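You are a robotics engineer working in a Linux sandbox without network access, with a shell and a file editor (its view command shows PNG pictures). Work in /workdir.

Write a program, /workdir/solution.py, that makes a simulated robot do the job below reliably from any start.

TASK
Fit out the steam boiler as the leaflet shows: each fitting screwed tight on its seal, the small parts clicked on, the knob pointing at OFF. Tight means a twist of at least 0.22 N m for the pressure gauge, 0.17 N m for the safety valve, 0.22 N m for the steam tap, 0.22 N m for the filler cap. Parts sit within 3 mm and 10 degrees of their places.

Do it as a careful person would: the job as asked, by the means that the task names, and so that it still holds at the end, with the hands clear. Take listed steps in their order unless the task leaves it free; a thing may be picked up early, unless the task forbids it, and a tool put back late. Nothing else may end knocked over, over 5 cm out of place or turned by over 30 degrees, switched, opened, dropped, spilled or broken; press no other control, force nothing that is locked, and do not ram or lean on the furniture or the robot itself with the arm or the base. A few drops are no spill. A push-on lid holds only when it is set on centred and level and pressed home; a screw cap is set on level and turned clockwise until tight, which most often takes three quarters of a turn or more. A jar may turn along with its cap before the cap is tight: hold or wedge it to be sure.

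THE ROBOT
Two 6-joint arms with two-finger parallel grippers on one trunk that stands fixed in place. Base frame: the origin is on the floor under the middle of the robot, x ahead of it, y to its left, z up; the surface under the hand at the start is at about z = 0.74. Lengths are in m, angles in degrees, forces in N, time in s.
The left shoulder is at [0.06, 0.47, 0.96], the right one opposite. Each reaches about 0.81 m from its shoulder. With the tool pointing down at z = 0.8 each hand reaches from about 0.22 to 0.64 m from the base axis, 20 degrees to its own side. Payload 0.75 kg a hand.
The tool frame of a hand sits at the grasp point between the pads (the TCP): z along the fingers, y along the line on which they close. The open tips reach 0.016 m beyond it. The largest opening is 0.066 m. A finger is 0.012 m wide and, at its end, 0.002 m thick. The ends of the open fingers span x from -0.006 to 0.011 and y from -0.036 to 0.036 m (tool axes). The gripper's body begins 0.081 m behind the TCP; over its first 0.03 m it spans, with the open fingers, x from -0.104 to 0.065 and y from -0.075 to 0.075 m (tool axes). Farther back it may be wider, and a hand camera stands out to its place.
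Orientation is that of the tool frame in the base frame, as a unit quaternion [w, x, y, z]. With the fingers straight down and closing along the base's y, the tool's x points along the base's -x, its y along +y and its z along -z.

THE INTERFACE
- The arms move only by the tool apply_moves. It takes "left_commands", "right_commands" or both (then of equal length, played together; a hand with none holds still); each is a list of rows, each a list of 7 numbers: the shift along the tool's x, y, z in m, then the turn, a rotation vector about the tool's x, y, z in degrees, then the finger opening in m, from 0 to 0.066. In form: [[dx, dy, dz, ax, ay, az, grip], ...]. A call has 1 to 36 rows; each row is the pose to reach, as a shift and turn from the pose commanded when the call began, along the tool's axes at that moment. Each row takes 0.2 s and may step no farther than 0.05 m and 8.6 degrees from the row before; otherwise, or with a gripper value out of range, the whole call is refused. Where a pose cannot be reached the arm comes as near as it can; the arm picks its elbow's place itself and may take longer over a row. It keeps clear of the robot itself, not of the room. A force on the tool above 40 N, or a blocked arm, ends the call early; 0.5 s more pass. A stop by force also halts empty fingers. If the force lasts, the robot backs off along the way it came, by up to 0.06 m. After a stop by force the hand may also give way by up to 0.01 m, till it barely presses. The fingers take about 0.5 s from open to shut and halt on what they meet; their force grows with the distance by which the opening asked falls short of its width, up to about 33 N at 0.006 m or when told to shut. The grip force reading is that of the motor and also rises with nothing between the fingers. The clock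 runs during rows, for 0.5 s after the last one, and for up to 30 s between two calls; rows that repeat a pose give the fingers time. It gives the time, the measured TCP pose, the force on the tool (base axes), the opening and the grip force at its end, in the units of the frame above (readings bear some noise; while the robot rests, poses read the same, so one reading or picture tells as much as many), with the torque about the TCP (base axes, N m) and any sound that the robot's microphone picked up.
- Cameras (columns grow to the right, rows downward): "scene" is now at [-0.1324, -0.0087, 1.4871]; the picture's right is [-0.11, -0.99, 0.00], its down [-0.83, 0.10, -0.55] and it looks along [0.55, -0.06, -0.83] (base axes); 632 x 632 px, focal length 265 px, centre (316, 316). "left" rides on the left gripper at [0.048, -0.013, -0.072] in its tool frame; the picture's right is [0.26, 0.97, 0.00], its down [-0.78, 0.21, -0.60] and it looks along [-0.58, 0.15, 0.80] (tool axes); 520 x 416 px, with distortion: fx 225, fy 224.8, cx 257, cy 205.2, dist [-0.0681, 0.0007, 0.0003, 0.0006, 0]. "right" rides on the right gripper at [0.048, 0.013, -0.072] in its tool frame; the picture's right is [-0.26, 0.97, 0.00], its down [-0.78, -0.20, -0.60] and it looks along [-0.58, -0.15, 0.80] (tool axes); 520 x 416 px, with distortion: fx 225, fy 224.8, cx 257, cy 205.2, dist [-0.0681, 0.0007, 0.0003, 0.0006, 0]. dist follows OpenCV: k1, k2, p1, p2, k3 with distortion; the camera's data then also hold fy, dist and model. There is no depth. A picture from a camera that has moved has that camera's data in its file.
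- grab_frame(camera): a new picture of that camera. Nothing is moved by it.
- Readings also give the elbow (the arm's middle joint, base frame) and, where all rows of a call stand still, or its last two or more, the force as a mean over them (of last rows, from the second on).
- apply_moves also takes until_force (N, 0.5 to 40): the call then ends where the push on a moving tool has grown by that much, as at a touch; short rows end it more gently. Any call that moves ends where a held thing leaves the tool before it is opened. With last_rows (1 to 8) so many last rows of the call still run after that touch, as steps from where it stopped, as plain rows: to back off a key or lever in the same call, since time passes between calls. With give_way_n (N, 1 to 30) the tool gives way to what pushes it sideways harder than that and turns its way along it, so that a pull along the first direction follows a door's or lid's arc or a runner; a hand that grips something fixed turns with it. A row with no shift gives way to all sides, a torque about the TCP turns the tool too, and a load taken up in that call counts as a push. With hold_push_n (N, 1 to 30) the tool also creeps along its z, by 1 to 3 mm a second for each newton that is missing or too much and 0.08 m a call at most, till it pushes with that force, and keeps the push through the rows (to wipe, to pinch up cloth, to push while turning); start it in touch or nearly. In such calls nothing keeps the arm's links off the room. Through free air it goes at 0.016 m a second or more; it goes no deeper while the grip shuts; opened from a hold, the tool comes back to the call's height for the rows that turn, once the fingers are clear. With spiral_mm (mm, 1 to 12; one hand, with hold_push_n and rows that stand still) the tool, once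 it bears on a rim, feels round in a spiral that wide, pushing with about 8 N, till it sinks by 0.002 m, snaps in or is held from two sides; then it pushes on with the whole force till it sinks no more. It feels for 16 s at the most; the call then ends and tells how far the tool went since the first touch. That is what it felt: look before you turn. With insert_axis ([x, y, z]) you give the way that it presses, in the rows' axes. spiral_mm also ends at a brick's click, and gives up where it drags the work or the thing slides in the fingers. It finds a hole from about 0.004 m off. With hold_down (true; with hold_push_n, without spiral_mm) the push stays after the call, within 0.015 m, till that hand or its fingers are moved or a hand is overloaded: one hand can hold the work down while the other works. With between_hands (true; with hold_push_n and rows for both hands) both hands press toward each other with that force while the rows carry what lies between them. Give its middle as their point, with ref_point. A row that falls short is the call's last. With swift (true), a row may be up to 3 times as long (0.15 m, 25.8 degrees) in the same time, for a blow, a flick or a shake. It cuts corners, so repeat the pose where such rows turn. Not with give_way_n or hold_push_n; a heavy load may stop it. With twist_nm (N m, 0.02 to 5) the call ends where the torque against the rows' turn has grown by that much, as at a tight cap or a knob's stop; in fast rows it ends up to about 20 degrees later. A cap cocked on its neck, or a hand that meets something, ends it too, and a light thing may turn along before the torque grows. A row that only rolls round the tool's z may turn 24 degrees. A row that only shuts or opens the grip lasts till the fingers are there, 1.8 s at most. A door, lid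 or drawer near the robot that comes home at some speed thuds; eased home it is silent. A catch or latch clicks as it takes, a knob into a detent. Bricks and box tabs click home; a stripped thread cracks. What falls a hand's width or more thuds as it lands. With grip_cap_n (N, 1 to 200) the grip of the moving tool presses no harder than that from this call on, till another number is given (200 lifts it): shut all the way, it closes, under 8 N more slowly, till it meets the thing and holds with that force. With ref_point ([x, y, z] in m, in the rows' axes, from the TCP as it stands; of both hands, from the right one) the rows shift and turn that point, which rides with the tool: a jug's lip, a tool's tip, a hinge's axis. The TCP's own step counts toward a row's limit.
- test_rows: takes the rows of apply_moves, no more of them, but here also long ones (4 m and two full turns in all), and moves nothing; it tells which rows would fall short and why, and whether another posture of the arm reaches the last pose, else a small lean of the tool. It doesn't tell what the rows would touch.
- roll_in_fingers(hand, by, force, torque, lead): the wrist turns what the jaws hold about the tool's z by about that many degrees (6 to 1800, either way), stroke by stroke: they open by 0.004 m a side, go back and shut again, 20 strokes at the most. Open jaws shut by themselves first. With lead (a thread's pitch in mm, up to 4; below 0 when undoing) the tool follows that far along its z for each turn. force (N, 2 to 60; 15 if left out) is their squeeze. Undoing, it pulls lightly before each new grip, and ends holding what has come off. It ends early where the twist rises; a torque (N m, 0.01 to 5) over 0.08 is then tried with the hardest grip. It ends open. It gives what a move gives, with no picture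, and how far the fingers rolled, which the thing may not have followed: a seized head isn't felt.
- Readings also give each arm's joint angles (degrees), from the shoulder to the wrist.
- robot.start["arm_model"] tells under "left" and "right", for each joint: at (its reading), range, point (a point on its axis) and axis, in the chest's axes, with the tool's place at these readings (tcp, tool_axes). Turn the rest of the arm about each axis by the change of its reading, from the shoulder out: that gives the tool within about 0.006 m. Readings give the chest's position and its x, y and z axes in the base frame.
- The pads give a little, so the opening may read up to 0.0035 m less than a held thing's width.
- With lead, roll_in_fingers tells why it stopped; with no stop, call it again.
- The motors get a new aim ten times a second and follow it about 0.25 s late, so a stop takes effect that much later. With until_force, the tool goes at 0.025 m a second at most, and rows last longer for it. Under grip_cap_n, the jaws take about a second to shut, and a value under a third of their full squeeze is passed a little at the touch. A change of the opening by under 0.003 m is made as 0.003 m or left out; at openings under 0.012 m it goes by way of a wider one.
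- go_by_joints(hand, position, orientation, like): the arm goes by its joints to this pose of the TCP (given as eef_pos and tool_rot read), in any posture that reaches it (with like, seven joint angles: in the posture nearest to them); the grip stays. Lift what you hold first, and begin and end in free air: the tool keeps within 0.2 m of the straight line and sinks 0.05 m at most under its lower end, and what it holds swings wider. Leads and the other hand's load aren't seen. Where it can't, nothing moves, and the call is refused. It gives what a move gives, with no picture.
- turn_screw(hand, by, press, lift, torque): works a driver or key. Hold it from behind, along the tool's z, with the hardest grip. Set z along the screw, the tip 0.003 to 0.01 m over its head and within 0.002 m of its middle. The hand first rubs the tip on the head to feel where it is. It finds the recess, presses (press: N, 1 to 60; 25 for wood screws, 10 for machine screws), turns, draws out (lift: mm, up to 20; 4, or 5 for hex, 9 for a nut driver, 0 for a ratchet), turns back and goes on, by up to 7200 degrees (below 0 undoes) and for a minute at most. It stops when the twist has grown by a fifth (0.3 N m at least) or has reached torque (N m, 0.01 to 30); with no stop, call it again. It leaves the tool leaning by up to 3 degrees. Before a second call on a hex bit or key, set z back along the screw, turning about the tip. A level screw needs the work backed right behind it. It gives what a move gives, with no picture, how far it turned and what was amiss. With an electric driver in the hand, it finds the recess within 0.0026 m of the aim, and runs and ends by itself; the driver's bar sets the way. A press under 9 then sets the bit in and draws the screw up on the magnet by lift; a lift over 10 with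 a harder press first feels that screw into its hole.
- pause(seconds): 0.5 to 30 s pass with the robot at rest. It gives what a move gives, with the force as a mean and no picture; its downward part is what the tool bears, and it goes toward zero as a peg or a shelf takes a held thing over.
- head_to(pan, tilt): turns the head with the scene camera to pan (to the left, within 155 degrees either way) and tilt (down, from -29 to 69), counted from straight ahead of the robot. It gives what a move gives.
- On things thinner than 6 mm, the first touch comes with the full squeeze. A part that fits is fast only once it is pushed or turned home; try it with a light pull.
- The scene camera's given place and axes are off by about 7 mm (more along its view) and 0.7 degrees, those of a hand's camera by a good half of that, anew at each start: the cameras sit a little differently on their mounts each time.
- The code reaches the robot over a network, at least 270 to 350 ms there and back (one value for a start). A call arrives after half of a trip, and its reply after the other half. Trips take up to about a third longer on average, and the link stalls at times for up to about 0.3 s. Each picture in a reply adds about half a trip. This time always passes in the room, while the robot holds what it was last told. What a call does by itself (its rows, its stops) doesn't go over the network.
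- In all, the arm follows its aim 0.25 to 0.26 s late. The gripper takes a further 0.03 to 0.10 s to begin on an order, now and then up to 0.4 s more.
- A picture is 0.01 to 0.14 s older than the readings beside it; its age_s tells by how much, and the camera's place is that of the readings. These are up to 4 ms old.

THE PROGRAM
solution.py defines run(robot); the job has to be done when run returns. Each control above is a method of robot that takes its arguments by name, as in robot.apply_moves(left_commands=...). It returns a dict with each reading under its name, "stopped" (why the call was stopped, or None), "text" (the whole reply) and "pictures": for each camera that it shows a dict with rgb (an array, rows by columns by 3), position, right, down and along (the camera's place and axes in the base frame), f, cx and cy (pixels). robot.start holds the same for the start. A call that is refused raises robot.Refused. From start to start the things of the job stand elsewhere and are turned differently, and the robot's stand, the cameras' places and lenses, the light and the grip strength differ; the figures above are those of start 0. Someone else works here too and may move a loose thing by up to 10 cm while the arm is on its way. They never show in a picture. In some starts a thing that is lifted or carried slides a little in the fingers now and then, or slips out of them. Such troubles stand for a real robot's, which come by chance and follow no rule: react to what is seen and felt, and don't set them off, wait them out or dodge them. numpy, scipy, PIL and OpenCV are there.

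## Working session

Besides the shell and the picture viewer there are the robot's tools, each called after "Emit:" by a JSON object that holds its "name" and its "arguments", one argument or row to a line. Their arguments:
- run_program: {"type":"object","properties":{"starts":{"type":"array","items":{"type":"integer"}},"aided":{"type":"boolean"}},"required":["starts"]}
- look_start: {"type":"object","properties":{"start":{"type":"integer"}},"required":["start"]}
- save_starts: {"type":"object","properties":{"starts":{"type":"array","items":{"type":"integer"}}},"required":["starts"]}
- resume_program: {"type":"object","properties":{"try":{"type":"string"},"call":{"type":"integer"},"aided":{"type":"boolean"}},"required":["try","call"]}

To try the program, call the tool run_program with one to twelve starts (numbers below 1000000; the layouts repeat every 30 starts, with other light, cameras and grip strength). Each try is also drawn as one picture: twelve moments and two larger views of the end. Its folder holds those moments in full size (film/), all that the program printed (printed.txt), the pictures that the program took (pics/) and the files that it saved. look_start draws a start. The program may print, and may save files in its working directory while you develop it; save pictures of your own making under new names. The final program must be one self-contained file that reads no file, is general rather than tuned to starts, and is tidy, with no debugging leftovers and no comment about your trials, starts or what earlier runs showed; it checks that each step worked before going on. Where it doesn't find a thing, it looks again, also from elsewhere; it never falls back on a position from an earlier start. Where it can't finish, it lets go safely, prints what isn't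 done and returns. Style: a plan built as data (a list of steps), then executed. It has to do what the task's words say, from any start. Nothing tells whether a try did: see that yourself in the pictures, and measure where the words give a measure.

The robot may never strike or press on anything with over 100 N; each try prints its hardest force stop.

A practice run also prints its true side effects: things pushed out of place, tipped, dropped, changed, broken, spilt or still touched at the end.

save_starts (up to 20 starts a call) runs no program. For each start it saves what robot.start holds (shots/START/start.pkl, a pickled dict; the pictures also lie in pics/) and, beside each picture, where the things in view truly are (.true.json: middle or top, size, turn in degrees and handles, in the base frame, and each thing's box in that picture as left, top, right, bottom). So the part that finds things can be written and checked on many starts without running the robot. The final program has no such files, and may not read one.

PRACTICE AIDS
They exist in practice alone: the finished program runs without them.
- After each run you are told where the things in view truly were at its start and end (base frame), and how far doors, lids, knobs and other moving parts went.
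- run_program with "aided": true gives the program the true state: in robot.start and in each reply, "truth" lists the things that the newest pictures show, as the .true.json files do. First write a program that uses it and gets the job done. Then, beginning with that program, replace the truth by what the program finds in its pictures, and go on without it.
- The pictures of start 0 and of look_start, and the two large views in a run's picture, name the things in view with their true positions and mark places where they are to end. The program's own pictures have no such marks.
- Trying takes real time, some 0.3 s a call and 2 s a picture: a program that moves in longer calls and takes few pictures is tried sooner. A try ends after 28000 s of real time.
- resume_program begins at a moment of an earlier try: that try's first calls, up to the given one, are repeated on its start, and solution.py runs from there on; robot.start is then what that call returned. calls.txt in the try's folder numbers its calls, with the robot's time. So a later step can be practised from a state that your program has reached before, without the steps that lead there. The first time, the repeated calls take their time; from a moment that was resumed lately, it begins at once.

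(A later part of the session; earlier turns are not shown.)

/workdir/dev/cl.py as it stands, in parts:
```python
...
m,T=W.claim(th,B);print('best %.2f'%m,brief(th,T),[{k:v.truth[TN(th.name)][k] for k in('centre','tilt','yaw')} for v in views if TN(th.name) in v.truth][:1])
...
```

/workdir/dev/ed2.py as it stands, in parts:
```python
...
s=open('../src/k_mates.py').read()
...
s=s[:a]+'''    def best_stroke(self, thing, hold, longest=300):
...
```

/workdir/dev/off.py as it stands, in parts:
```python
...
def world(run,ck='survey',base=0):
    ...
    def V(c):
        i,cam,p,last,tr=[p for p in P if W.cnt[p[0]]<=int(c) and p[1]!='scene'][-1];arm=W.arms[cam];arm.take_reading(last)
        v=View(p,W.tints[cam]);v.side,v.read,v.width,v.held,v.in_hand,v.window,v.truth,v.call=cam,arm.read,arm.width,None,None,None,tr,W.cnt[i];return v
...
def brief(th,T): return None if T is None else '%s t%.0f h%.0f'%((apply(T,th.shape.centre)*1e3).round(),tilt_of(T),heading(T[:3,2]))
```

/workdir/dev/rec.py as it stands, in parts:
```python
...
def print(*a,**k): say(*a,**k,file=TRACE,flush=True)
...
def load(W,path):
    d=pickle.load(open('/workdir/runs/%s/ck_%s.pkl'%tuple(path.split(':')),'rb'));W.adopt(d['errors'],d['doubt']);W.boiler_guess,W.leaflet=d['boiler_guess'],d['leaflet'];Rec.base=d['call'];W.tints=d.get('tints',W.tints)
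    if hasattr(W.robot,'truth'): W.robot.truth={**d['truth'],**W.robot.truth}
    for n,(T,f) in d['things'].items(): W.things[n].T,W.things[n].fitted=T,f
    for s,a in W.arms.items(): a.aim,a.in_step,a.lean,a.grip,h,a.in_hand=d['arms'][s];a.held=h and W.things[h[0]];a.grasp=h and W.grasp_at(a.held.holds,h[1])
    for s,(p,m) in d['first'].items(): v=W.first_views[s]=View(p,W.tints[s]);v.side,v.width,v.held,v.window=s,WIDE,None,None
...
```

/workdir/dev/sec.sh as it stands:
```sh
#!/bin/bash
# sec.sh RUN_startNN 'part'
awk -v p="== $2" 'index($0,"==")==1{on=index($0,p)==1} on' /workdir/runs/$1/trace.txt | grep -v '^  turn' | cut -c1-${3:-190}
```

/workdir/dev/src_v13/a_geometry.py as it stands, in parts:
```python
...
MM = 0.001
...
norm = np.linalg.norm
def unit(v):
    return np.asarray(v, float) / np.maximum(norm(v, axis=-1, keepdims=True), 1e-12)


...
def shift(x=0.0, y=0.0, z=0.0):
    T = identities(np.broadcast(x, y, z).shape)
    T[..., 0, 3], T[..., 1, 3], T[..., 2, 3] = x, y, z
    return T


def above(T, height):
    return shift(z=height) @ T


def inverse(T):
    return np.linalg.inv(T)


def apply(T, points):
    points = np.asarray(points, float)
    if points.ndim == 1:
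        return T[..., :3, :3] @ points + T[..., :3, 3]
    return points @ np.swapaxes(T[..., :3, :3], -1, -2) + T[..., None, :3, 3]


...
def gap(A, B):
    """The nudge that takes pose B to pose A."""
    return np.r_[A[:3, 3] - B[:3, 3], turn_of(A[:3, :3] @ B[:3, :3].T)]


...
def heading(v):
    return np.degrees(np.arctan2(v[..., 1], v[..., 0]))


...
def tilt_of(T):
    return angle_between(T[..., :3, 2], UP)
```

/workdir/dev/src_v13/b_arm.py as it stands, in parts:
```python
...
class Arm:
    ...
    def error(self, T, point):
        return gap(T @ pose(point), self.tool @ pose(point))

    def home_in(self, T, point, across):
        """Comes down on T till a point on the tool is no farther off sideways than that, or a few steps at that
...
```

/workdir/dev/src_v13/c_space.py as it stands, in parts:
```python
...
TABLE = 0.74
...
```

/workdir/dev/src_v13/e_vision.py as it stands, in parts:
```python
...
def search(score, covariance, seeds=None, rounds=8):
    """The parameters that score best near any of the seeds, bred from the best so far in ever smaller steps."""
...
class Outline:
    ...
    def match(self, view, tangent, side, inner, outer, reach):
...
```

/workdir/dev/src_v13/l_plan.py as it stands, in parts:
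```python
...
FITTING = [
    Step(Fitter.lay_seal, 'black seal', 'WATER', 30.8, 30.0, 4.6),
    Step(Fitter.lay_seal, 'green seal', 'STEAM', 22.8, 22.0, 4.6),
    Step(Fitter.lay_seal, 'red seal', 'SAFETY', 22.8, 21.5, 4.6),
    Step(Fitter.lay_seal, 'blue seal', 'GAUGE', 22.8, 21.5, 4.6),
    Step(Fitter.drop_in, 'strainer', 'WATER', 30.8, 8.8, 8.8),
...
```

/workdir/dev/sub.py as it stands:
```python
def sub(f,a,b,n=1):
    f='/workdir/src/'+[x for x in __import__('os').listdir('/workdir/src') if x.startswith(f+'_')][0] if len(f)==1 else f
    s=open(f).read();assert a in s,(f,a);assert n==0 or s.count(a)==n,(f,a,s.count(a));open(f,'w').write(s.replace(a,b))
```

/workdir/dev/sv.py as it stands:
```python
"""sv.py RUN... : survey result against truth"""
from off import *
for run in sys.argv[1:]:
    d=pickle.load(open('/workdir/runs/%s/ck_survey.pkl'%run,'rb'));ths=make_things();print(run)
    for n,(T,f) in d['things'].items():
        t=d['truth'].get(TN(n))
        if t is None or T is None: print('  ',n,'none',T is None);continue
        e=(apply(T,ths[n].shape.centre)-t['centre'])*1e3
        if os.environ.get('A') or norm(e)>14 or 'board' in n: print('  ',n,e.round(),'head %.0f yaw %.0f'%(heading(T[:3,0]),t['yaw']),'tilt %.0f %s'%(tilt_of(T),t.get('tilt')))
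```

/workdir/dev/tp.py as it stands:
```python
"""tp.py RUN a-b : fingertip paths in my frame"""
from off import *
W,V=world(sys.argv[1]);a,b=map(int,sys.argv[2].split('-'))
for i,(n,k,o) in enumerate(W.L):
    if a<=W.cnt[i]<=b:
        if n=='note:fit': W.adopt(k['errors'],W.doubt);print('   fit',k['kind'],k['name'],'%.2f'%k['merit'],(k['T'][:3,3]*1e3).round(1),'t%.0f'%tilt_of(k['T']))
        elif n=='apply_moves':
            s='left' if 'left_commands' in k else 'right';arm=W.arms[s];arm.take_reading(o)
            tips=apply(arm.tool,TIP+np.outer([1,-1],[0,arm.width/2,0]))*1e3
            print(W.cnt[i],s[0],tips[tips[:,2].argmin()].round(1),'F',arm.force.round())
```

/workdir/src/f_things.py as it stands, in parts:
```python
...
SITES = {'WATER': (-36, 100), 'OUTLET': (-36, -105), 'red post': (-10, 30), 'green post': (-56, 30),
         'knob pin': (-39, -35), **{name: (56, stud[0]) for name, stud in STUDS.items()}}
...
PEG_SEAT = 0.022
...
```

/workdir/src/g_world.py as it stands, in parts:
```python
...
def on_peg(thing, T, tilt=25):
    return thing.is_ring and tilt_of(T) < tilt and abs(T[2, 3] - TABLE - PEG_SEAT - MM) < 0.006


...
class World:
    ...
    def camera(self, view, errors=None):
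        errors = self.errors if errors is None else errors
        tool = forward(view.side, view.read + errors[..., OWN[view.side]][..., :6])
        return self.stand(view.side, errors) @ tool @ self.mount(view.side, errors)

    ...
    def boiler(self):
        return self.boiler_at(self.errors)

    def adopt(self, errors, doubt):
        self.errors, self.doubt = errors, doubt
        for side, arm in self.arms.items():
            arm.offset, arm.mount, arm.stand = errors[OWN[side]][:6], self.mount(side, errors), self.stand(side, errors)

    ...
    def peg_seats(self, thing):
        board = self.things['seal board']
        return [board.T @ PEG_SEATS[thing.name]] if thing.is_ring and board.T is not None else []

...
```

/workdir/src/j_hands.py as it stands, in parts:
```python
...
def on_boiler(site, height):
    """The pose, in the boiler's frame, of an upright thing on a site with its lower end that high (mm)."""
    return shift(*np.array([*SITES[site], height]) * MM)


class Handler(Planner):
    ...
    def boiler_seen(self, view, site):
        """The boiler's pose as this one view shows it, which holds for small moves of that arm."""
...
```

```bash
cd /workdir/dev && cat mf.py | head -30; R=092 python mf.py 135:535 135:543 135:554 135:561; python sv.py 092_start135 2>&1 | tail -22
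```

```text
"""R=run mf.py START:CALL ... -> the last fit at or before each call, drawn"""
from off import *
ims=[];cache={}
for a in sys.argv[1:]:
    run,c=a.split(':')[:2];run=run if '_' in run else os.environ['R']+'_start'+run
    if run not in cache: cache={run:world(run,os.environ.get('CK','survey'),int(os.environ.get('BASE',0)))}
    W,V=cache[run];i,f=[(i,f) for i,(n,f,o) in enumerate(W.L) if n=='note:fit' and W.cnt[i]<=int(c)][-1]
    f=max([g for j,(n,g,o) in enumerate(W.L) if n=='note:fit' and W.cnt[j]==W.cnt[i] and g['name']==f['name']],key=lambda g:g['merit']);th=W.things[f['name']]
    W.adopt(f['errors'],W.doubt);v=V(W.cnt[i]);t=v.truth.get(TN(th.name),{})
    print(len(ims),a,'c%d'%W.cnt[i],f['kind'],th.name,'%.2f/%.2f'%(f['agree'],f['merit']),brief(th,f['T']),'|',t.get('centre'),t.get('tilt'))
    ims.append(show(W,v,th,f['T'],'%d %s %.2f'%(len(ims),f['kind'],f['merit'])))
sheet(ims,min(4,len(ims)),'/tmp/m.png')
0 135:535 c535 judged red seal 0.71/0.97 [498. -43. 867.] t2 h-84 | [0.495, -0.045, 0.867] 2
1 135:543 c543 judged red seal 0.65/0.92 [497. -44. 862.] t3 h-62 | [0.495, -0.045, 0.863] 2
2 135:554 c554 judged red seal 0.67/0.94 [498. -45. 861.] t3 h-78 | [0.495, -0.046, 0.863] 1
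3 135:561 c561 judged red seal 0.66/0.94 [498. -44. 862.] t3 h-96 | [0.495, -0.045, 0.863] 2
092_start135
   seal board [-1.  1. -0.] head 95 yaw -85 tilt 0 0
   fitting board [ 5.  6. -0.] head -79 yaw -80 tilt 2 0
```

View /tmp/m.png

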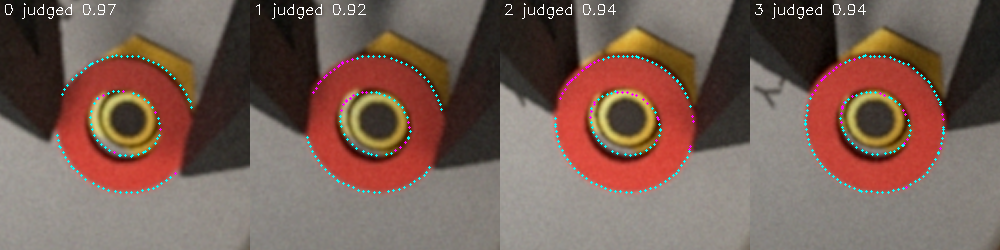

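```bash
cd /workdir/dev && cat off.py | head -40; cat > se.py <<'EOF'
"""se.py RUN... : the in-line error that slip_over saw after each sink, against the truth"""
from off import *
import glob,re
for d in sorted(sum((glob.glob('/workdir/runs/%s*'%a) for a in sys.argv[1:]),[])):
    run=d.split('/')[-1];W,V=world(run);L=open(d+'/trace.txt').read().split('\n');part=None
    for l in L:
        if l.startswith('=='): part=re.match(r'== (.*) t\d',l)[1]
        if l.startswith('  sink') and part in('red seal','blue seal') and 'w0.0' not in l:
            c=int(re.search(r'c(\d+)',l)[1])+1;st=[s for s in FITTING if s.part==part][0]
            fs=[f for i,(n,f,o) in enumerate(W.L) if n=='note:fit' and W.cnt[i]==c]
            if not fs: continue
            f=max(fs,key=lambda f:f['merit']);W.adopt(f['errors'],W.doubt);v=V(c);th=W.things[part];arm=W.arms[v.side]
            v.held=th;v.in_hand=inverse(W.camera(v)@inverse(arm.mount))@f['T'];th.T=None
            B=W.boiler_seen(v,st.site);e=gap(f['T'],B@on_boiler(st.site,st.rest))*1e3
            t=np.array(v.truth[part]['centre'])*1e3;site=np.round((apply(W.boiler,np.r_[SITES[st.site],0]*MM)[:2]*1e3-[45,5])/50)*50+[45,5]
            ray=unit(f['T'][:3,3]-W.camera(v)[:3,3])
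            print(run[-3:],part[:3],c,'seen',e[:3].round(1),'true',(t[:2]-site).round(),t[2].round()-863.5,'ray',ray.round(2),'boiler',(gap(B@on_boiler(st.site,22),W.boiler@on_boiler(st.site,22))[:3]*1e3).round(1))
EOF
python se.py 092
```

```text
"""offline world: W,V=world(run,ck); V(call) -> view"""
from lib import *
TN=lambda n:n.replace('blue stopper','blue outlet stopper').replace(' lens',' lamp lens')
def world(run,ck='survey',base=0):
    L,P=pics(run);d=pickle.load(open('/workdir/runs/%s/ck_%s.pkl'%((run,ck) if ':' not in ck else tuple(ck.split(':'))),'rb'))
    class R: start=L[0][2]
    W=Fitter(R());W.adopt(d['errors'],d['doubt']);W.boiler_guess,W.leaflet=d['boiler_guess'],d['leaflet'];W.tints=d.get('tints',W.tints)
    for n,(T,f) in d['things'].items(): W.things[n].T,W.things[n].fitted=T,f
    for s,(p,m) in d['first'].items(): v=W.first_views[s]=View(p);v.side,v.width,v.held,v.window=s,WIDE,None,None
    W.cnt=np.cumsum([not n.startswith('note') and n!='start' for n,_,_ in L])+base;W.L,W.P=L,P
    def V(c):
        i,cam,p,last,tr=[p for p in P if W.cnt[p[0]]<=int(c) and p[1]!='scene'][-1];arm=W.arms[cam];arm.take_reading(last)
        v=View(p,W.tints[cam]);v.side,v.read,v.width,v.held,v.in_hand,v.window,v.truth,v.call=cam,arm.read,arm.width,None,None,None,tr,W.cnt[i];return v
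    return W,V
def show(W,v,th,T,label='',size=250):
    o=Outline(v,th.shape,inverse(W.camera(v))@T,W.hand_bodies(v),2);h=size/2
    uv=v.project(apply(inverse(W.camera(v))@T,th.shape.corners));lo,hi=uv.min(0),uv.max(0);m=(lo+hi)/2;k=h/(max((hi-lo).max(),30)*.9)
    im=cv2.warpAffine(v.rgb[:,:,::-1].copy(),np.array([[k,0,h-k*m[0]],[0,k,h-k*m[1]]]),(size,size),flags=cv2.INTER_CUBIC)
    if o.count:
        for q,g in zip(v.project(o.points),o.weight*(np.abs(o.offset)<.8)): cv2.circle(im,tuple(((q-m)*k+h).round().astype(int)),1,(255,255,0) if g>.25 else (255,0,255),-1)
    im=np.ascontiguousarray(im[::-1,::-1]);cv2.putText(im,label,(3,14),0,.5,(255,255,255),1);return im
def brief(th,T): return None if T is None else '%s t%.0f h%.0f'%((apply(T,th.shape.centre)*1e3).round(),tilt_of(T),heading(T[:3,2]))
135 red 543 seen [-0.4 -1.6 -2.3] true [0. 0.] -0.5 ray [-0.02 -0.34 -0.94] boiler [ 0.1 -0.7  0.6]
135 red 554 seen [ 0.2 -2.2 -2.6] true [ 0. -1.] -0.5 ray [-0.01 -0.35 -0.94] boiler [ 0.1 -0.7  0.5]
135 red 559 seen [ 0.3 -1.7 -2. ] true [ 0. -1.] -0.5 ray [ 0.01 -0.36 -0.93] boiler [ 0.2 -0.7  0.3]
135 red 561 seen [ 0.3 -1.6 -1.9] true [0. 0.] -0.5 ray [ 0.01 -0.37 -0.93] boiler [ 0.2 -0.6  0.3]
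137 red 387 seen [-0.2 -0.3 -0.6] true [0. 0.] -0.5 ray [ 0.04 -0.14 -0.99] boiler [ 0.6 -0.9  0.2]
137 red 398 seen [-0.1  0.5 -3.2] true [0. 1.] -3.5 ray [ 0.04 -0.13 -0.99] boiler [ 0.4 -1.   0.2]
137 blu 495 seen [-0.3  0.1 -0.3] true [0. 0.] 0.5 ray [-0.07 -0.05 -1.  ] boiler [-0.  -1.3  0.3]
137 blu 497 seen [-0.1 -0.1 -0.5] true [0. 0.] -0.5 ray [-0.07 -0.05 -1.  ] boiler [-0.  -1.2  0.2]
150 red 329 seen [ 0.6  0.3 -0.7] true [1. 1.] -0.5 ray [-0.06 -0.12 -0.99] boiler [ 0.1  0.5 -0.5]
150 red 340 seen [-0.1  0.  -2.1] true [0. 0.] -1.5 ray [-0.08 -0.13 -0.99] boiler [-0.1  0.5 -0.6]
150 blu 419 seen [ 0.5 -0.3 -0.3] true [1. 0.] -0.5 ray [-0.22 -0.07 -0.97] boiler [ 0.4  0.6 -0.6]
150 blu 425 seen [ 0.3 -0.1 -0.3] true [0. 0.] -0.5 ray [-0.22 -0.07 -0.97] boiler [ 0.3  0.7 -0.7]
152 red 426 seen [ 1.1 -1.   2. ] true [ 1. -1.] 1.5 ray [-0.05 -0.21 -0.98] boiler [ 0.2 -0.3  0.6]
152 red 431 seen [ 0.9 -0.2 -0.4] true [1. 0.] -0.5 ray [-0.05 -0.2  -0.98] boiler [ 0.1 -0.5  0.7]
152 blu 517 seen [ 0.4 -1.3  0.6] true [ 0. -1.] 0.5 ray [-0.08 -0.11 -0.99] boiler [-0.1 -0.6  0.8]
152 blu 525 seen [-0.4  0.1 -0.9] true [0. 0.] -0.5 ray [-0.08 -0.09 -0.99] boiler [-0.1 -0.6  0.8]
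154 red 421 seen [ 0.3 -1.  -1.4] true [ 0. -1.] -0.5 ray [-0.06 -0.07 -1.  ] boiler [ 0.9 -0.1  0.7]
154 blu 531 seen [-0.2  0.  -0.4] true [0. 0.] -0.5 ray [-0.19  0.15 -0.97] boiler [ 0.4 -0.2  0.7]
154 blu 534 seen [ 0.4 -0.5 -1.1] true [0. 0.] -0.5 ray [-0.19  0.15 -0.97] boiler [ 0.4 -0.5  0.5]
157 red 400 seen [ 0.6 -0.6 -1.4] true [1. 0.] -1.5 ray [-0.15  0.03 -0.99] boiler [-0.3 -0.6  0. ]
157 blu 488 seen [-0.3  0.3 -1.8] true [0. 0.] -1.5 ray [-0.14 -0.51 -0.85] boiler [ 0.   0.6 -0.4]
161 red 409 seen [ 0.2 -1.2 -2.6] true [ 0. -1.] -2.5 ray [ 0.73 -0.61 -0.33] boiler [ 0.1  0.8 -1.8]
161 red 416 seen [-0.1 -0.3 -4. ] true [-1.  0.] -3.5 ray [ 0.73 -0.6  -0.33] boiler [ 0.2  0.9 -1.8]
161 blu 503 seen [-0.2 -0.8 -0.9] true [ 0. -1.] -0.5 ray [-0.01 -0.08 -1.  ] boiler [ 0.2 -0.1 -0.5]
161 blu 513 seen [-0.2 -0.2 -1.2] true [0. 0.] -0.5 ray [-0.   -0.06 -1.  ] boiler [ 0.3 -0.  -0.4]
164 red 529 seen [ 0.3 -0.1 -0.4] true [0. 0.] -0.5 ray [-0.18  0.13 -0.97] boiler [ 0.6 -0.4  0.1]
164 red 532 seen [ 0.4 -0.2 -0.4] true [0. 0.] -0.5 ray [-0.18  0.13 -0.97] boiler [ 0.6 -0.5  0.1]
```

```bash
cd /workdir && cat > dev/tk.py <<'EOF'
"""tk.py RUN... : outcomes of takes of rings by hold and lean"""
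import sys,re,glob,collections
for a in sys.argv[1:]:
    D=collections.defaultdict(list)
    for f in sorted(glob.glob('/workdir/runs/%s*/trace.txt'%a)):
        L=open(f).read().split('\n')
        for i,l in enumerate(L):
            m=re.match(r' take (\w+) seal c(\d+) (\w)\w+ hold (\d) lean (\d+)',l)
            if m:
                nx=next(x for x in L[i+1:] if not x.startswith('!!'));ok=nx.startswith('  held')
                kind=('small' if m[1] in('red','blue') else m[1])+(' face' if int(m[4])>1 else ' h'+m[4] if m[1] in('red','blue') else ' wall')
                D[kind].append(m[5] if ok else '<%s %s/%s %s>'%(m[5],f.split('/')[3].split('start')[1],m[2],m[1][:3]))
    for k,v in sorted(D.items()): print(a,k,'%d/%d'%(sum(x[0]!='<' for x in v),len(v)),' '.join(v))
EOF
python dev/tk.py 086 088 090 091 092; cd dev; python tp.py 092_start135 338-358
```

```text
090 black face 1/1 18
090 black wall 9/9 29 31 26 29 26 0 31 31 27
090 green face 8/8 8 21 7 13 16 18 14 12
090 green wall 9/9 37 7 0 0 7 23 45 23 38
090 small face 2/3 7 <16 94/1127 blu> 7
090 small h0 13/18 22 45 23 30 23 8 30 30 23 <30 91/420 red> 31 14 30 <15 94/1008 blu> <52 94/1271 blu> <22 95/517 red> <0 95/658 blu> 15
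090 small h1 4/5 <22 108/512 red> 23 22 7 22
091 black face 0/1 <42 135/876 bla>
091 black wall 8/14 <10 123/184 bla> 24 30 30 33 1 25 <30 135/782 bla> <30 135/800 bla> <31 135/1009 bla> <32 135/1115 bla> <31 135/1146 bla> 30 23
091 green face 6/8 13 14 14 18 13 <18 135/1291 gre> 14 <13 139/179 gre>
091 green wall 9/10 15 30 8 7 <30 129/236 gre> 30 0 0 15 37
091 small face 1/8 <36 123/551 red> <38 123/573 red> <28 123/605 red> <36 123/639 red> <42 137/663 blu> <42 137/692 blu> <44 137/725 blu> 32
091 small h0 16/19 45 <24 123/626 red> 30 30 15 30 23 30 <15 129/452 blu> 15 30 22 <30 135/1305 red> 30 24 37 30 23 8
091 small h1 2/5 <35 135/1444 red> <32 135/1477 red> <44 135/1511 red> 30 30
092 black wall 7/8 <32 123/177 bla> 29 30 32 27 30 32 31
092 green face 8/9 22 18 17 13 <50 139/598 gre> 13 12 16 14
092 green wall 11/15 15 7 7 <15 137/228 gre> 15 <60 139/494 gre> 37 <51 150/184 gre> 58 <15 152/282 gre> 15 30 54 0 30
092 small face 1/1 19
092 small h0 12/15 <30 135/338 red> 38 30 30 15 38 31 <32 154/375 red> 15 <16 157/344 red> 30 0 45 30 15
092 small h1 2/4 <30 135/403 red> <30 135/437 red> 45 30
   fit inspect green seal 0.94 [ 498.9 -142.6  843.1] t1
   fit inspect green seal 0.87 [ 499.2 -142.6  844.2] t2
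   fit inspect green seal 0.85 [ 499.8 -142.6  846.2] t4
   fit inspect green seal 0.54 [ 502.3 -142.6  856. ] t52
   fit inspect green seal 0.33 [ 502.3 -140.7  853. ] t57
   fit inspect green seal 0.25 [ 499.  -139.4  855.5] t59
   fit inspect green seal 0.17 [ 497.9 -139.5  853.3] t54
   fit inspect green seal 0.16 [ 496.9 -141.9  853.6] t54
   fit inspect green seal 0.16 [ 497.5 -143.9  854.9] t55
   fit inspect green seal 0.32 [ 499.9 -144.7  854.7] t56
   fit inspect green seal 0.53 [ 501.7 -143.2  855. ] t53
   fit inspect green seal 0.73 [ 500.7 -142.4  849.6] t5
   fit inspect green seal 0.52 [ 500.4 -142.7  855.8] t20
   fit inspect green seal 0.70 [ 500.5 -143.2  849.1] t23
   fit inspect green seal 0.67 [ 501.  -143.1  850.9] t19
   fit inspect green seal 0.67 [ 501.4 -142.7  851.2] t16
   fit inspect green seal 0.62 [ 501.6 -142.4  853.5] t16
   fit inspect green seal 0.54 [ 501.5 -142.   855.1] t19
   fit inspect green seal 0.61 [ 500.8 -142.4  852.4] t23
   fit inspect green seal 0.54 [ 500.3 -141.9  857.1] t21
   fit inspect green seal 0.59 [ 501.2 -142.2  852.5] t6
339 r [ 290.8 -390.2 1045.5] F [11.  3.  5.]
340 l [440.1 258.  803.6] F [ 5. -2.  5.]
   fit confirm red seal 0.11 [452.1 275.7 761.7] t0
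342 l [444.  255.9 773.7] F [-19.  10.   4.]
   fit confirm red seal 0.07 [452.9 274.6 761.4] t0
344 l [440.8 258.  767.7] F [ 6. -2.  4.]
345 l [440.3 257.6 763.7] F [ 4. -1.  6.]
346 l [440.9 257.4 758.5] F [ 9. -3.  3.]
347 l [441.  257.3 758.5] F [-6.  4.  4.]
348 l [441.  257.3 758.5] F [-6.  3.  4.]
349 l [441.5 256.9 758.1] F [-3.  3.  5.]
350 l [442.7 261.1 757.5] F [-12.   6.   4.]
351 l [444.4 262.3 757.1] F [ 3. -2.  4.]
352 l [443.1 262.4 758.2] F [14. -6. -7.]
353 l [444.2 262.2 760.6] F [10. -5. -8.]
354 l [445.2 261.4 763.6] F [14. -7. -8.]
355 l [444.7 261.6 767. ] F [ 20. -11.  -8.]
356 l [445.9 261.3 808.4] F [-5.  2. -8.]
   fit judged red seal -0.05 [452.9 271.4 810.9] t0
   fit judged red seal 0.04 [456.2 266.8 801.7] t2
   fit confirm red seal 0.10 [453.3 273.6 761.8] t0
358 l [445.8 261.2 808.5] F [ 1. -1. -2.]
```

```bash
cd /workdir/dev && sed -i "s/if n=='note:fit': W.adopt(k\['errors'\],W.doubt);print/if n=='note:fit' and k['kind']!='inspect': W.adopt(k['errors'],W.doubt);print/; s/'F',arm.force.round())/'mid',tips.mean(0).round(1),'w%.1f'%(arm.width*1e3),'F',arm.force.round())/" tp.py && python tp.py 092_start154 376-398 | grep -v ' r '; grep -A2 'take red seal c375' ../runs/092_start154/trace.txt; python tp.py 092_start157 345-368| grep -v ' r '; grep -A2 'take red seal c344' ../runs/092_start157/trace.txt; python tp.py 092_start137 229-250| grep -v ' l '; python tp.py 092_start152 283-303 | grep -v ' l '; grep -A2 'take green seal c282' ../runs/092_start152/trace.txt
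```

```text
377 l [560.9 313.7 800.3] mid [542.3 310.3 804.2] w38.6 F [ 3. -0.  5.]
   fit confirm red seal -0.13 [543.8 312.9 763. ] t12
379 l [559.7 313.2 799.6] mid [541.1 309.9 803.6] w38.6 F [-11.  -1.  -2.]
380 l [559.6 313.8 838.3] mid [541.1 310.4 842.3] w38.6 F [-1.  0. -9.]
381 l [560.4 313.9 919.6] mid [541.9 310.4 923.6] w38.6 F [-1.  1. -8.]
382 l [478.1 320.4 846. ] mid [509.9 312.5 846.5] w65.5 F [19. -6. -3.]
384 l [529.8 327.5 846.4] mid [562.  331.6 850.6] w65.5 F [-16.   4.   2.]
386 l [581.7 343.5 837.6] mid [558.6 320.8 842.3] w65.5 F [-20.   4.   0.]
388 l [553.1 294.7 803.7] mid [535.5 286.7 803.9] w38.6 F [17. -2. -6.]
   fit confirm red seal 1.00 [535.7 288.7 762.6] t1
390 l [553.6 295.3 783.7] mid [536.1 287.2 784. ] w38.6 F [-1.  0.  5.]
   fit confirm red seal 1.00 [535.6 288.9 762.3] t1
392 l [554.7 295.1 773.3] mid [537.1 287.1 773.3] w38.6 F [-1.  0.  6.]
393 l [554.5 295.  771.2] mid [536.9 287.  771.3] w38.6 F [ 4. -2.  6.]
394 l [552.  297.  764.5] mid [534.5 289.  764.7] w38.6 F [-12.   1.   5.]
395 l [553.2 296.7 763.6] mid [535.7 288.6 763.8] w38.6 F [-14.   3.   5.]
396 l [553.8 296.1 764.6] mid [536.4 287.7 764.9] w38.6 F [-11.   2.   4.]
397 l [549.6 293.  765. ] mid [536.7 286.8 765.3] w28.6 F [-8.  1.  4.]
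398 l [548.4 292.7 764.8] mid [536.7 287.  765.1] w26.0 F [-3.  2.  6.]
 take red seal c375 left hold 0 lean 32 [0.539, 0.288, 0.764] y-65.0 t0
red seal, try 1: the red seal is not where it was
 take red seal c387 left hold 1 lean 30 [0.539, 0.288, 0.764] y-65.0 t0
345 l [508.5 366.7 919.8] mid [496.9 351.2 920.5] w38.7 F [20. -5. -1.]
346 l [479.5 410.  801.1] mid [476.4 391.  801.1] w38.7 F [ 4. -1.  4.]
   fit confirm red seal 0.04 [478.  391.1 762. ] t1
348 l [479.6 410.  800.1] mid [476.4 391.  800.2] w38.7 F [ 1. -1. -2.]
349 l [479.4 410.1 840. ] mid [476.2 391.  840.1] w38.7 F [-2. -0. -8.]
350 l [480.2 409.7 919.6] mid [477.  390.6 919.7] w38.7 F [-2. -0. -7.]
351 l [466.7 373.8 836.9] mid [435.  382.6 837.9] w65.8 F [13. -3. -4.]
353 l [431.8 432.3 849.7] mid [456.9 411.1 850.9] w65.8 F [ -2.  -1. -10.]
355 l [422.4 387.1 853.6] mid [455.  383.  856.3] w65.8 F [15. -1. -2.]
357 l [497.3 376.5 801.3] mid [493.  395.4 801.5] w38.7 F [ 3. -1.  4.]
   fit confirm red seal 1.07 [497.6 394.9 764.9] t0
359 l [500.8 376.6 779.2] mid [496.4 395.4 779.4] w38.7 F [-20.   2.   5.]
   fit confirm red seal 0.89 [496.7 395.  763.3] t0
361 l [496.7 375.8 768.5] mid [492.3 394.6 768.6] w38.7 F [ 5. -0.  4.]
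362 l [495.6 375.3 763.9] mid [491.1 394.1 764. ] w38.7 F [-2.  2.  4.]
363 l [495.4 375.4 761.3] mid [490.9 394.2 761.4] w38.7 F [-19.   2.   5.]
364 l [497.9 375.2 759.4] mid [493.3 394.  759.5] w38.7 F [-6.  1.  5.]
365 l [497.9 375.2 759.4] mid [493.3 394.  759.5] w38.7 F [-16.   1.   4.]
366 l [498.7 375.  759.1] mid [494.1 393.8 759.2] w38.7 F [-22.   2.   3.]
367 l [499.  375.8 758.7] mid [494.5 394.6 758.8] w38.7 F [-13.   1.   3.]
368 l [499.  375.8 758.7] mid [494.5 394.6 758.8] w38.7 F [-10.   2.   3.]
 take red seal c344 left hold 0 lean 16 [0.5, 0.395, 0.764] y-62.0 t0
red seal, try 1: the red seal is not where it was
 take red seal c356 left hold 0 lean 30 [0.5, 0.395, 0.764] y-62.0 t0
230 r [287.4   6.8 784.7] mid [297.4   8.  784.7] w20.1 F [2. 4. 4.]
   fit confirm green seal 1.00 [309.2   8.3 742.3] t0
232 r [306.8   9.4 761.3] mid [296.8   8.2 761.3] w20.1 F [2. 2. 5.]
   fit confirm green seal 0.89 [309.4   8.8 743.1] t0
234 r [306.2   7.8 751.5] mid [296.2   6.5 751.6] w20.1 F [ -8. -12.   6.]
235 r [307.5   8.4 747.6] mid [297.5   7.1 747.6] w20.1 F [ -7. -13.   5.]
236 r [290.3   8.8 748. ] mid [300.2  10.  748. ] w20.1 F [2. 1. 4.]
237 r [289.9   9.  747.9] mid [299.9  10.2 748. ] w20.1 F [-1. -1.  3.]
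238 r [289.2   7.7 746.5] mid [299.1   8.9 746.5] w20.1 F [2. 2. 5.]
239 r [306.3   8.2 744.6] mid [296.3   6.9 744.7] w20.1 F [-5. -7.  4.]
240 r [306.6   8.5 744.7] mid [296.6   7.2 744.8] w20.1 F [-3. -3.  4.]
241 r [306.6   8.5 744.6] mid [296.6   7.2 744.7] w20.1 F [-5. -9.  5.]
242 r [289.2   8.1 745.2] mid [299.2   9.3 745.2] w20.1 F [-0. -0.  4.]
243 r [288.7   8.  745.2] mid [298.7   9.3 745.2] w20.1 F [-3. -3.  3.]
244 r [307.5   9.1 744.8] mid [297.5   7.8 744.9] w20.1 F [-5. -8.  4.]
245 r [299.5   8.4 747.6] mid [299.5   8.4 747.6] w0.0 F [3. 6. 0.]
247 r [299.6   8.4 747.6] mid [299.6   8.4 747.6] w0.0 F [3. 5. 1.]
248 r [310.6   8.7 747.2] mid [300.7   7.4 747.2] w20.1 F [ 1.  1. -1.]
249 r [308.3   7.2 781.8] mid [298.4   5.9 781.9] w20.1 F [-1. -2. -9.]
284 r [372.6 -78.2 897. ] mid [371.8 -68.  897.7] w20.4 F [ -7. -13.   1.]
285 r [347.5 -17.4 786. ] mid [342.6  -8.5 786. ] w20.4 F [2. 1. 5.]
   fit confirm green seal 1.02 [334.3  -1.6 740.6] t0
287 r [334.8  -4.5 759.7] mid [339.8 -13.4 759.8] w20.4 F [1. 1. 5.]
   fit confirm green seal 0.95 [334.4  -1.8 740.1] t0
289 r [344.3 -20.5 751.7] mid [339.3 -11.6 751.7] w20.4 F [ -7. -13.   6.]
290 r [344.9 -19.3 747.2] mid [339.9 -10.4 747.2] w20.4 F [ -7. -13.   6.]
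291 r [335.3  -2.3 744.9] mid [340.2 -11.2 744.9] w20.4 F [ -7. -12.   6.]
292 r [335.9  -2.  742.8] mid [340.8 -10.9 742.8] w20.4 F [ -7. -13.   6.]
293 r [343.4  -8.3 746. ] mid [343.4  -8.3 746. ] w0.0 F [-4. -7.  5.]
295 r [343.5  -7.8 746. ] mid [343.5  -7.8 746. ] w0.0 F [ 5. 11. -3.]
296 r [348.  -17.1 745.8] mid [343.2  -8.4 745.9] w20.0 F [-2. -4. -2.]
297 r [347.7 -16.7 785.7] mid [342.8  -7.9 785.7] w20.0 F [ 1.  3. -7.]
298 r [348.6 -16.8 864.5] mid [343.7  -8.1 864.5] w20.0 F [-0.  1. -8.]
299 r [303.8  -5.1 851.5] mid [326.1 -29.  853.8] w65.7 F [ 9. 17. -3.]
301 r [294.3 -44.8 841.9] mid [319.  -66.4 843.9] w65.7 F [ 7. 14. -5.]
303 r [339.7 -50.9 849. ] mid [337.9 -18.1 850.5] w65.7 F [-10. -16.   0.]
 take green seal c282 right hold 0 lean 15 [0.334, -0.005, 0.742] y-11.0 t0
green seal, try 1: the fingers missed the green seal
 take green seal c304 right hold 1 lean 15 [0.331, -0.005, 0.742] y-4.0 t0
```

```bash
cd /workdir/dev && python tp.py 092_start139 553-586 | grep -v ' r ' | cut -c1-110; python pv.py 092_start139 549 552 558 562 586 2>&1 | tail -3; cat pv.py | head -5
```

```text
553 l [493.9 -60.3 902.2] mid [501.7 -52.7 902.2] w21.8 F [ 1. -1.  6.]
555 l [494.6 -60.6 896.8] mid [502.3 -52.9 896.8] w21.8 F [ 3. -3.  6.]
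556 l [493.7 -59.  890.1] mid [501.4 -51.3 890.1] w21.8 F [ 2. -4.  6.]
557 l [493.9 -59.  886. ] mid [501.6 -51.4 886. ] w21.8 F [-1.  2.  5.]
558 l [507.9 -45.2 883.5] mid [500.2 -52.9 883.6] w21.8 F [-0. -0.  5.]
560 l [507.7 -44.5 880.2] mid [499.9 -52.2 880.3] w21.8 F [ 3. -4.  4.]
561 l [493.9 -59.1 879. ] mid [501.6 -51.4 879. ] w21.8 F [ 2. -2.  5.]
562 l [494.4 -59.2 876.2] mid [502.1 -51.5 876.2] w21.8 F [ 3. -3.  6.]
563 l [508.1 -43.5 872.4] mid [500.4 -51.2 872.4] w21.8 F [ 2. -4.  6.]
564 l [508.1 -43.6 870.6] mid [500.4 -51.3 870.7] w21.8 F [-7.  9.  1.]
565 l [507.8 -43.4 869.2] mid [500.1 -51.1 869.3] w21.8 F [-11.  14.   3.]
566 l [507.2 -45.9 865.7] mid [499.4 -53.6 865.8] w21.8 F [-7.  9.  3.]
567 l [507.6 -45.9 864.1] mid [499.8 -53.5 864.2] w21.8 F [-14.  17.   2.]
568 l [507.9 -46.  864. ] mid [500.1 -53.7 864. ] w21.8 F [-4.  2.  5.]
569 l [492.4 -61.6 863. ] mid [500.2 -54.  863. ] w21.8 F [-14.  15.   2.]
570 l [491.7 -61.2 861.6] mid [499.7 -53.4 861.8] w22.2 F [-6.  5.  3.]
571 l [491.3 -61.1 860.4] mid [499.3 -53.4 860.6] w22.2 F [-9.  8.  4.]
572 l [491.5 -61.  860. ] mid [499.4 -53.5 860.3] w21.8 F [-10.   8.   6.]
573 l [491.7 -61.2 859.1] mid [499.6 -53.7 859.5] w21.8 F [-5.  2.  8.]
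574 l [491.6 -61.1 858.8] mid [499.6 -53.7 859.3] w21.8 F [-10.   8.   7.]
575 l [492.4 -61.7 859.4] mid [500.2 -54.1 859.5] w21.8 F [  8. -12.  11.]
576 l [492.8 -61.4 859.4] mid [500.6 -53.8 859.4] w21.8 F [ 1. -2. 10.]
577 l [492.8 -61.2 859.4] mid [500.6 -53.6 859.4] w21.8 F [ 4. -7. 13.]
578 l [492.8 -61.1 859.5] mid [500.7 -53.5 859.5] w21.8 F [ 11. -18.  17.]
579 l [492.8 -60.9 859.5] mid [500.7 -53.4 859.6] w21.8 F [ 13. -17.  19.]
580 l [492.8 -60.8 859.4] mid [500.7 -53.3 859.5] w21.8 F [ 14. -19.  23.]
581 l [492.6 -60.7 859.3] mid [500.6 -53.2 859.4] w21.8 F [ 10. -15.  24.]
582 l [491.7 -61.2 859.2] mid [499.7 -53.8 859.3] w21.8 F [ 12. -17.   1.]
583 l [487.9 -65.4 859.9] mid [499.5 -54.5 860.1] w31.8 F [ 5. -5. -3.]
584 l [487.2 -64.1 899. ] mid [498.8 -53.2 899.1] w31.8 F [ 0. -1. -8.]
585 l [475.  -75.7 901. ] mid [499.  -53.1 901.2] w65.9 F [  8. -11.  -6.]
"""pv.py RUN call... -> the hand pictures at these calls, upright, small"""
from lib import *
L,P=pics(sys.argv[1]);cnt=np.cumsum([not n.startswith('note') and n!='start' for n,_,_ in L])+int(os.environ.get('BASE',0));ims=[];k=float(os.environ.get('K',.7))
for c in sys.argv[2:]:
    i,cam,p,last,tr=[p for p in P if cnt[p[0]]<=int(c)][-1];im=np.ascontiguousarray(cv2.resize(View(p).rgb[::-1,::-1,::-1],None,fx=k,fy=k,interpolation=cv2.INTER_AREA))
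```

```bash
cd /workdir/dev && tail -2 pv.py; R=092 python mf.py 139:549 139:552 139:586 137:315
```

```text
    cv2.putText(im,'c%d %s'%(cnt[i],cam),(3,14),0,.5,(255,255,255),1);ims.append(im)
sheet(ims,min(3,len(ims)),'/tmp/m.png')
0 139:549 c549 judged green seal 0.73/0.86 [500. -49. 864.] t1 h134 | [0.496, -0.044, 0.865] 1
1 139:552 c552 inspect green seal 0.72/0.90 [500. -49. 860.] t17 h-135 | [0.495, -0.044, 0.86] 22
2 139:586 c586 inspect green seal 0.78/0.99 [499. -48. 858.] t25 h41 | [0.496, -0.045, 0.859] 25
3 137:315 c315 inspect green seal 0.77/1.04 [ 540. -139.  861.] t20 h156 | [0.544, -0.145, 0.86] 21
```

View /tmp/m.png

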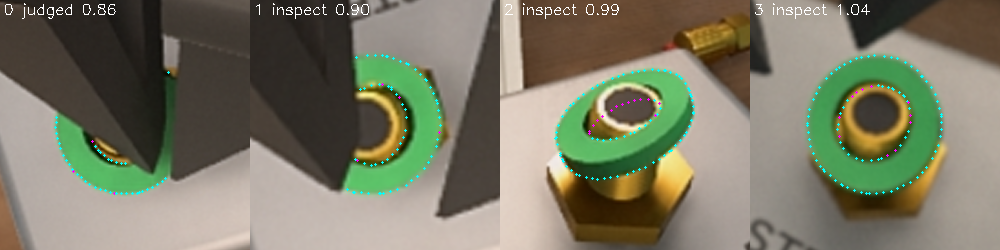

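```bash
cd /workdir/dev && cat > bd.py <<'EOF'
"""bd.py RUN... : which actions moved the seal board (>2.5 mm)"""
import sys,re,glob,pickle,numpy as np
for d in sorted(sum((glob.glob('/workdir/runs/%s*'%a) for a in sys.argv[1:]),[])):
    L=pickle.load(open(d+'/log.pkl','rb'));cnt=np.cumsum([not n.startswith('note') and n!='start' for n,_,_ in L])
    acts=[(int(m[3]),m[1]+' '+m[2][:3]+(m[4] or '')[-1:]) for m in re.finditer(r'(pry|take|shove) (\w+) \w+ c(\d+)( \w+ hold \d)?',open(d+'/trace.txt').read())]
    last=first=None;out=[]
    for c,(n,k,o) in zip(cnt,L):
        t=o.get('truth') or [];t=t.get('things',[]) if isinstance(t,dict) else t
        for a in t:
            if a['name']=='seal board':
                p=np.r_[np.array(a['centre'][:2])*1e3,a['yaw']]
                if first is None: first=p
                if last is not None and np.hypot(*(p-last)[:2])>2.5: out.append('%s c%d %s'%(([x for i,x in acts if i<c] or ['survey'])[-1],c,(p-last).round().astype(int).tolist()))
                last=p
    print(d[-12:],'total',(last-first).round().astype(int).tolist(),' | '.join(out[:7]))
EOF
python bd.py 090 091 092
```

```text
090_start100 total [-6, 18, 6] pry bla c996 [2, 2, 1] | take gre2 c1116 [-7, 15, 5]
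090_start102 total [-9, -39, -9] pry bla c207 [1, -7, -3] | pry bla c230 [-1, -4, -1] | pry bla c231 [0, -4, -2] | pry bla c257 [-1, -3, -1] | pry bla c258 [1, -4, -1] | take gre2 c375 [-8, -10, 4]
090_start103 total [-7, -7, 2] take gre2 c214 [-11, -5, 2]
090_start108 total [1, 4, 3] pry bla c205 [4, 4, 2] | take gre2 c387 [-2, 7, 1] | take red0 c496 [-3, -3, -1] | take blu0 c725 [2, -2, 1]
090_start118 total [8, 5, 2] pry bla c348 [4, 0, 1]
/090_start91 total [17, 22, 4] pry bla c215 [3, 3, 2] | take gre2 c337 [13, 21, 2]
/090_start94 total [29, 0, -12] pry bla c595 [0, -5, -2] | shove bla c625 [4, -2, 1] | shove bla c626 [4, -2, 0] | shove bla c627 [4, -1, 1] | take gre3 c781 [2, -11, -2] | take blu0 c1019 [2, 3, -1] | take blu2 c1053 [11, 18, -7]
/090_start95 total [15, 6, -2] pry bla c280 [4, -6, 0] | take gre3 c424 [-6, -3, 0] | take red0 c528 [2, 2, 0] | take red2 c565 [12, 14, -2]
091_start123 total [-10, -6, 1] pry bla c130 [3, -3, -1] | shove bla c160 [-4, -2, 0] | shove bla c163 [-8, -4, -1] | shove bla c164 [-3, -2, -1] | shove bla c170 [3, 7, 3] | take gre3 c353 [-8, 9, 6]
091_start126 total [-2, 4, 0] take gre2 c193 [-1, 5, 1]
091_start128 total [1, 5, 3] take bla1 c102 [2, 2, 0]
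091_start129 total [-9, -2, -1] take gre3 c219 [-8, -3, 1]
091_start133 total [0, -7, 0] pry bla c73 [2, -2, 0]
091_start135 total [-3, 2, 2] shove gre c859 [-4, 2, 2]
091_start137 total [-28, -42, -10] pry bla c71 [-2, -2, -1] | pry bla c72 [-3, -7, -2] | pry bla c100 [-2, -2, -1] | pry bla c101 [-2, -4, -2] | pry bla c125 [-2, -2, -1] | pry bla c126 [-5, -5, -2] | pry bla c255 [3, 1, 1]
091_start139 total [-7, -40, -10] pry bla c74 [5, -6, -1] | take bla1 c93 [-2, -3, -2] | take gre3 c190 [-12, -32, -7]
092_start123 total [47, -61, -6] pry bla c126 [2, -2, 0] | pry bla c151 [2, -3, 0] | pry bla c325 [2, -2, 0] | pry bla c351 [2, -2, 0] | pry bla c413 [4, -1, -1] | take gre3 c457 [-6, 1, 0]
092_start135 total [-8, -18, 6] take gre3 c221 [5, 4, 0] | take red0 c350 [-3, -6, 1] | take red3 c384 [-9, -16, 4]
092_start137 total [-1, -1, -2] take gre3 c212 [-2, -6, 0]
092_start139 total [28, 20, 11] take gre2 c477 [0, 6, 1]
092_start150 total [-2, -5, -1] 
092_start152 total [17, 13, 7] take gre3 c263 [-3, 1, 2]
092_start154 total [1, -27, -8] take gre3 c269 [-1, -9, 0]
092_start157 total [25, 2, -8] shove gre c201 [3, 0, -1] | shove gre c202 [5, 0, -1] | shove gre c203 [4, -1, -1] | shove gre c204 [3, 0, -1] | shove gre c205 [5, 0, -2] | shove gre c206 [4, -1, -1] | take gre0 c242 [-3, 0, 0]
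092_start161 total [7, 7, 2] take gre2 c277 [5, 3, -1]
092_start164 total [3, 17, 8] pry bla c75 [2, 2, 1] | take gre2 c403 [-3, 5, 2] | take red0 c504 [-1, -3, 0]
```

```bash
cd /workdir/dev && python - <<'EOF'
from sub import sub
sub('g','''"""T on the peg that it is close to, at the height of a resting pose if the ground is even, or else over it."""''','''"""T at the height of a peg's seat, or of a resting pose if the ground is even, or else over the ground."""''')
sub('g',"return next((seat for seat in self.peg_seats(thing) if norm(gap(seat, T)[:3]) < 0.01), T)","return shift(*T[:2, 3], TABLE + PEG_SEAT)")
sub('k','if norm(error[:2]) < 1.1 * MM and','if norm(error[:2]) < (1.1 + 0.4 * again) * MM and')
sub('k','and tilt_of(T) < 24','and tilt_of(T) < 24 + 8 * thing.is_ring')
sub('j','''        arm.home_in(target, grasp.point, (0.6 if hold.loose else 0.8) * MM)
''','''        lower = min(len(thing.tried_at) - 1, 2) * MM * thing.is_ring
        arm.home_in(above(target, -lower), grasp.point, (0.6 if hold.loose else 0.8) * MM)
''')
sub('j','''        """Whether a hand has an easy grasp on a loose thing, which has not already failed twice where it lies."""
        if thing.T is None or thing.fitted:
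            return False
        stubborn = sum(norm(place - thing.centre) < 0.008 for place in thing.tried_at) > 1 and not on_peg(thing, thing.T)
        return not stubborn and self''','''        """Whether a hand has an easy grasp on a loose thing. One that has twice stayed where it lies is better
        shoved first, unless it is a ring that lies too flat for that."""
        if thing.T is None or thing.fitted:
            return False
        failures = sum(norm(place - thing.centre) < 0.008 for place in thing.tried_at)
        return (failures < 2 or thing.is_ring and tilt_of(thing.T) < 25) \\
            and self''')
EOF
cd /workdir; dev/sec.sh 092_start150 'black seal' 170;  dev/sec.sh 092_start152 'black seal' 170 | head -8; dev/sec.sh 092_start139 'black seal' 170 | grep -v '^ *pr' | head -20
```

```text
== black seal t192 c67
 pry black seal c67 [0.487, 0.282, 0.764] y-118.0 t0 [0.473, 0.329, 0.754] y-118.0 t0
  pried c150 None [0.488, 0.274, 0.765] y-114.0 t25 [0.473, 0.329, 0.754] y-118.0 t0
black seal, try 1: the black seal is nowhere to be seen
FAILED black seal
== black seal t177 c61
 pry black seal c61 [0.636, 0.278, 0.764] y-68.0 t0 [0.59, 0.298, 0.754] y-68.0 t0
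  pried c87 (array([637., 287., 766.]), 16) [0.639, 0.281, 0.766] y-65.0 t16 [0.59, 0.298, 0.754] y-68.0 t0
 pry black seal c87 [0.639, 0.281, 0.766] y-65.0 t16 [0.59, 0.298, 0.754] y-68.0 t0
  pried c120 (array([642., 294., 764.]), 24) [0.644, 0.289, 0.765] y-61.0 t24 [0.594, 0.301, 0.754] y-67.0 t0
 pry black seal c120 [0.644, 0.289, 0.765] y-61.0 t24 [0.594, 0.301, 0.754] y-67.0 t0
  pried c120 (array([642., 294., 764.]), 24) [0.644, 0.289, 0.765] y-61.0 t24 [0.594, 0.301, 0.754] y-67.0 t0
black seal, try 1: no hand can get under the black seal
== black seal t133 c54
 take green lens c174 left hold 0 lean 30 [0.583, 0.207, 0.748] y-82.0 t0
black seal, try 1: the green lens is not where it was
black seal, try 2: no hand can get at the black seal
 take black seal c368 left hold 1 lean 32 [0.574, 0.348, 0.764] y-82.0 t29
  held c384 w4.4 g19 [0.78] [-0.2 -0.  -0.3 -3.8 -0.9 -1.7] [0.575, 0.347, 0.815] y-79.0 t25
   sight c395 [ 0.  -0.   5.   1.  -0.2] [0.77] [0.403, 0.155, 0.877] y-47.0 t1
  sink c403 n2 [-0.3  0.3 -0.1  1.1  0.3] w4.4 F11 [0.403, 0.156, 0.871] y-47.0 t1 
  seat c407 [-0.4 -0.3  3.3] tilt 1.1 head 0 [0.402, 0.155, 0.847] y-42.0 t0
  push c436 n18 left 0.5 click 0 l lean 0 [-0.5  1.1] [0.403, 0.154, 0.847] y-42.0 t0
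  seat c440 [ 0.4 -0.6  4.7] tilt 0.9 head 0 [0.403, 0.154, 0.847] y-42.0 t0
ck black_seal 440
```

```bash
cd /workdir/dev && cat cl.py; python - <<'EOF'
from off import *
W,V=world('092_start150')
print([int(W.cnt[p[0]]) for p in W.P if 85<W.cnt[p[0]]<150])
print(brief(W.things['seal board'],W.things['seal board'].T),heading(W.things['seal board'].T[:3,0]))
EOF
K=.6 python pv.py 092_start150 94 96 98 100 102 104
```

```text
"""cl.py RUN CK NAME call... -> claim replayed on these pictures"""
from off import *
W,V=world(*sys.argv[1:3],int(os.environ.get('BASE',0)));th=W.things[sys.argv[3]];th.T=None;views=[V(c) for c in sys.argv[4:]]
old=W.try_at
def t(thing,T,b,*p):
    r=old(thing,T,b,*p)
    if r[0]>float(os.environ.get('M',.15)): print(brief(th,T),'-> %.2f'%r[0],brief(th,r[1]))
    return r
W.try_at=t;B=[Backdrop(v,W.bodies(v)) for v in views]
m,T=W.claim(th,B);print('best %.2f'%m,brief(th,T),[{k:v.truth[TN(th.name)][k] for k in('centre','tilt','yaw')} for v in views if TN(th.name) in v.truth][:1])
if T is not None: sheet([show(W,v,th,T,'c%d'%v.call) for v in views[:4]],min(4,len(views)),'/tmp/m.png')
[89, 91, 93, 95, 97, 99, 101, 103, 105, 107, 110, 112, 114, 116, 120, 122, 124, 128, 130, 132, 134, 136, 138, 140, 143, 146, 148]
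[472. 329. 754.] t0 h-25 62.11831054156035
```

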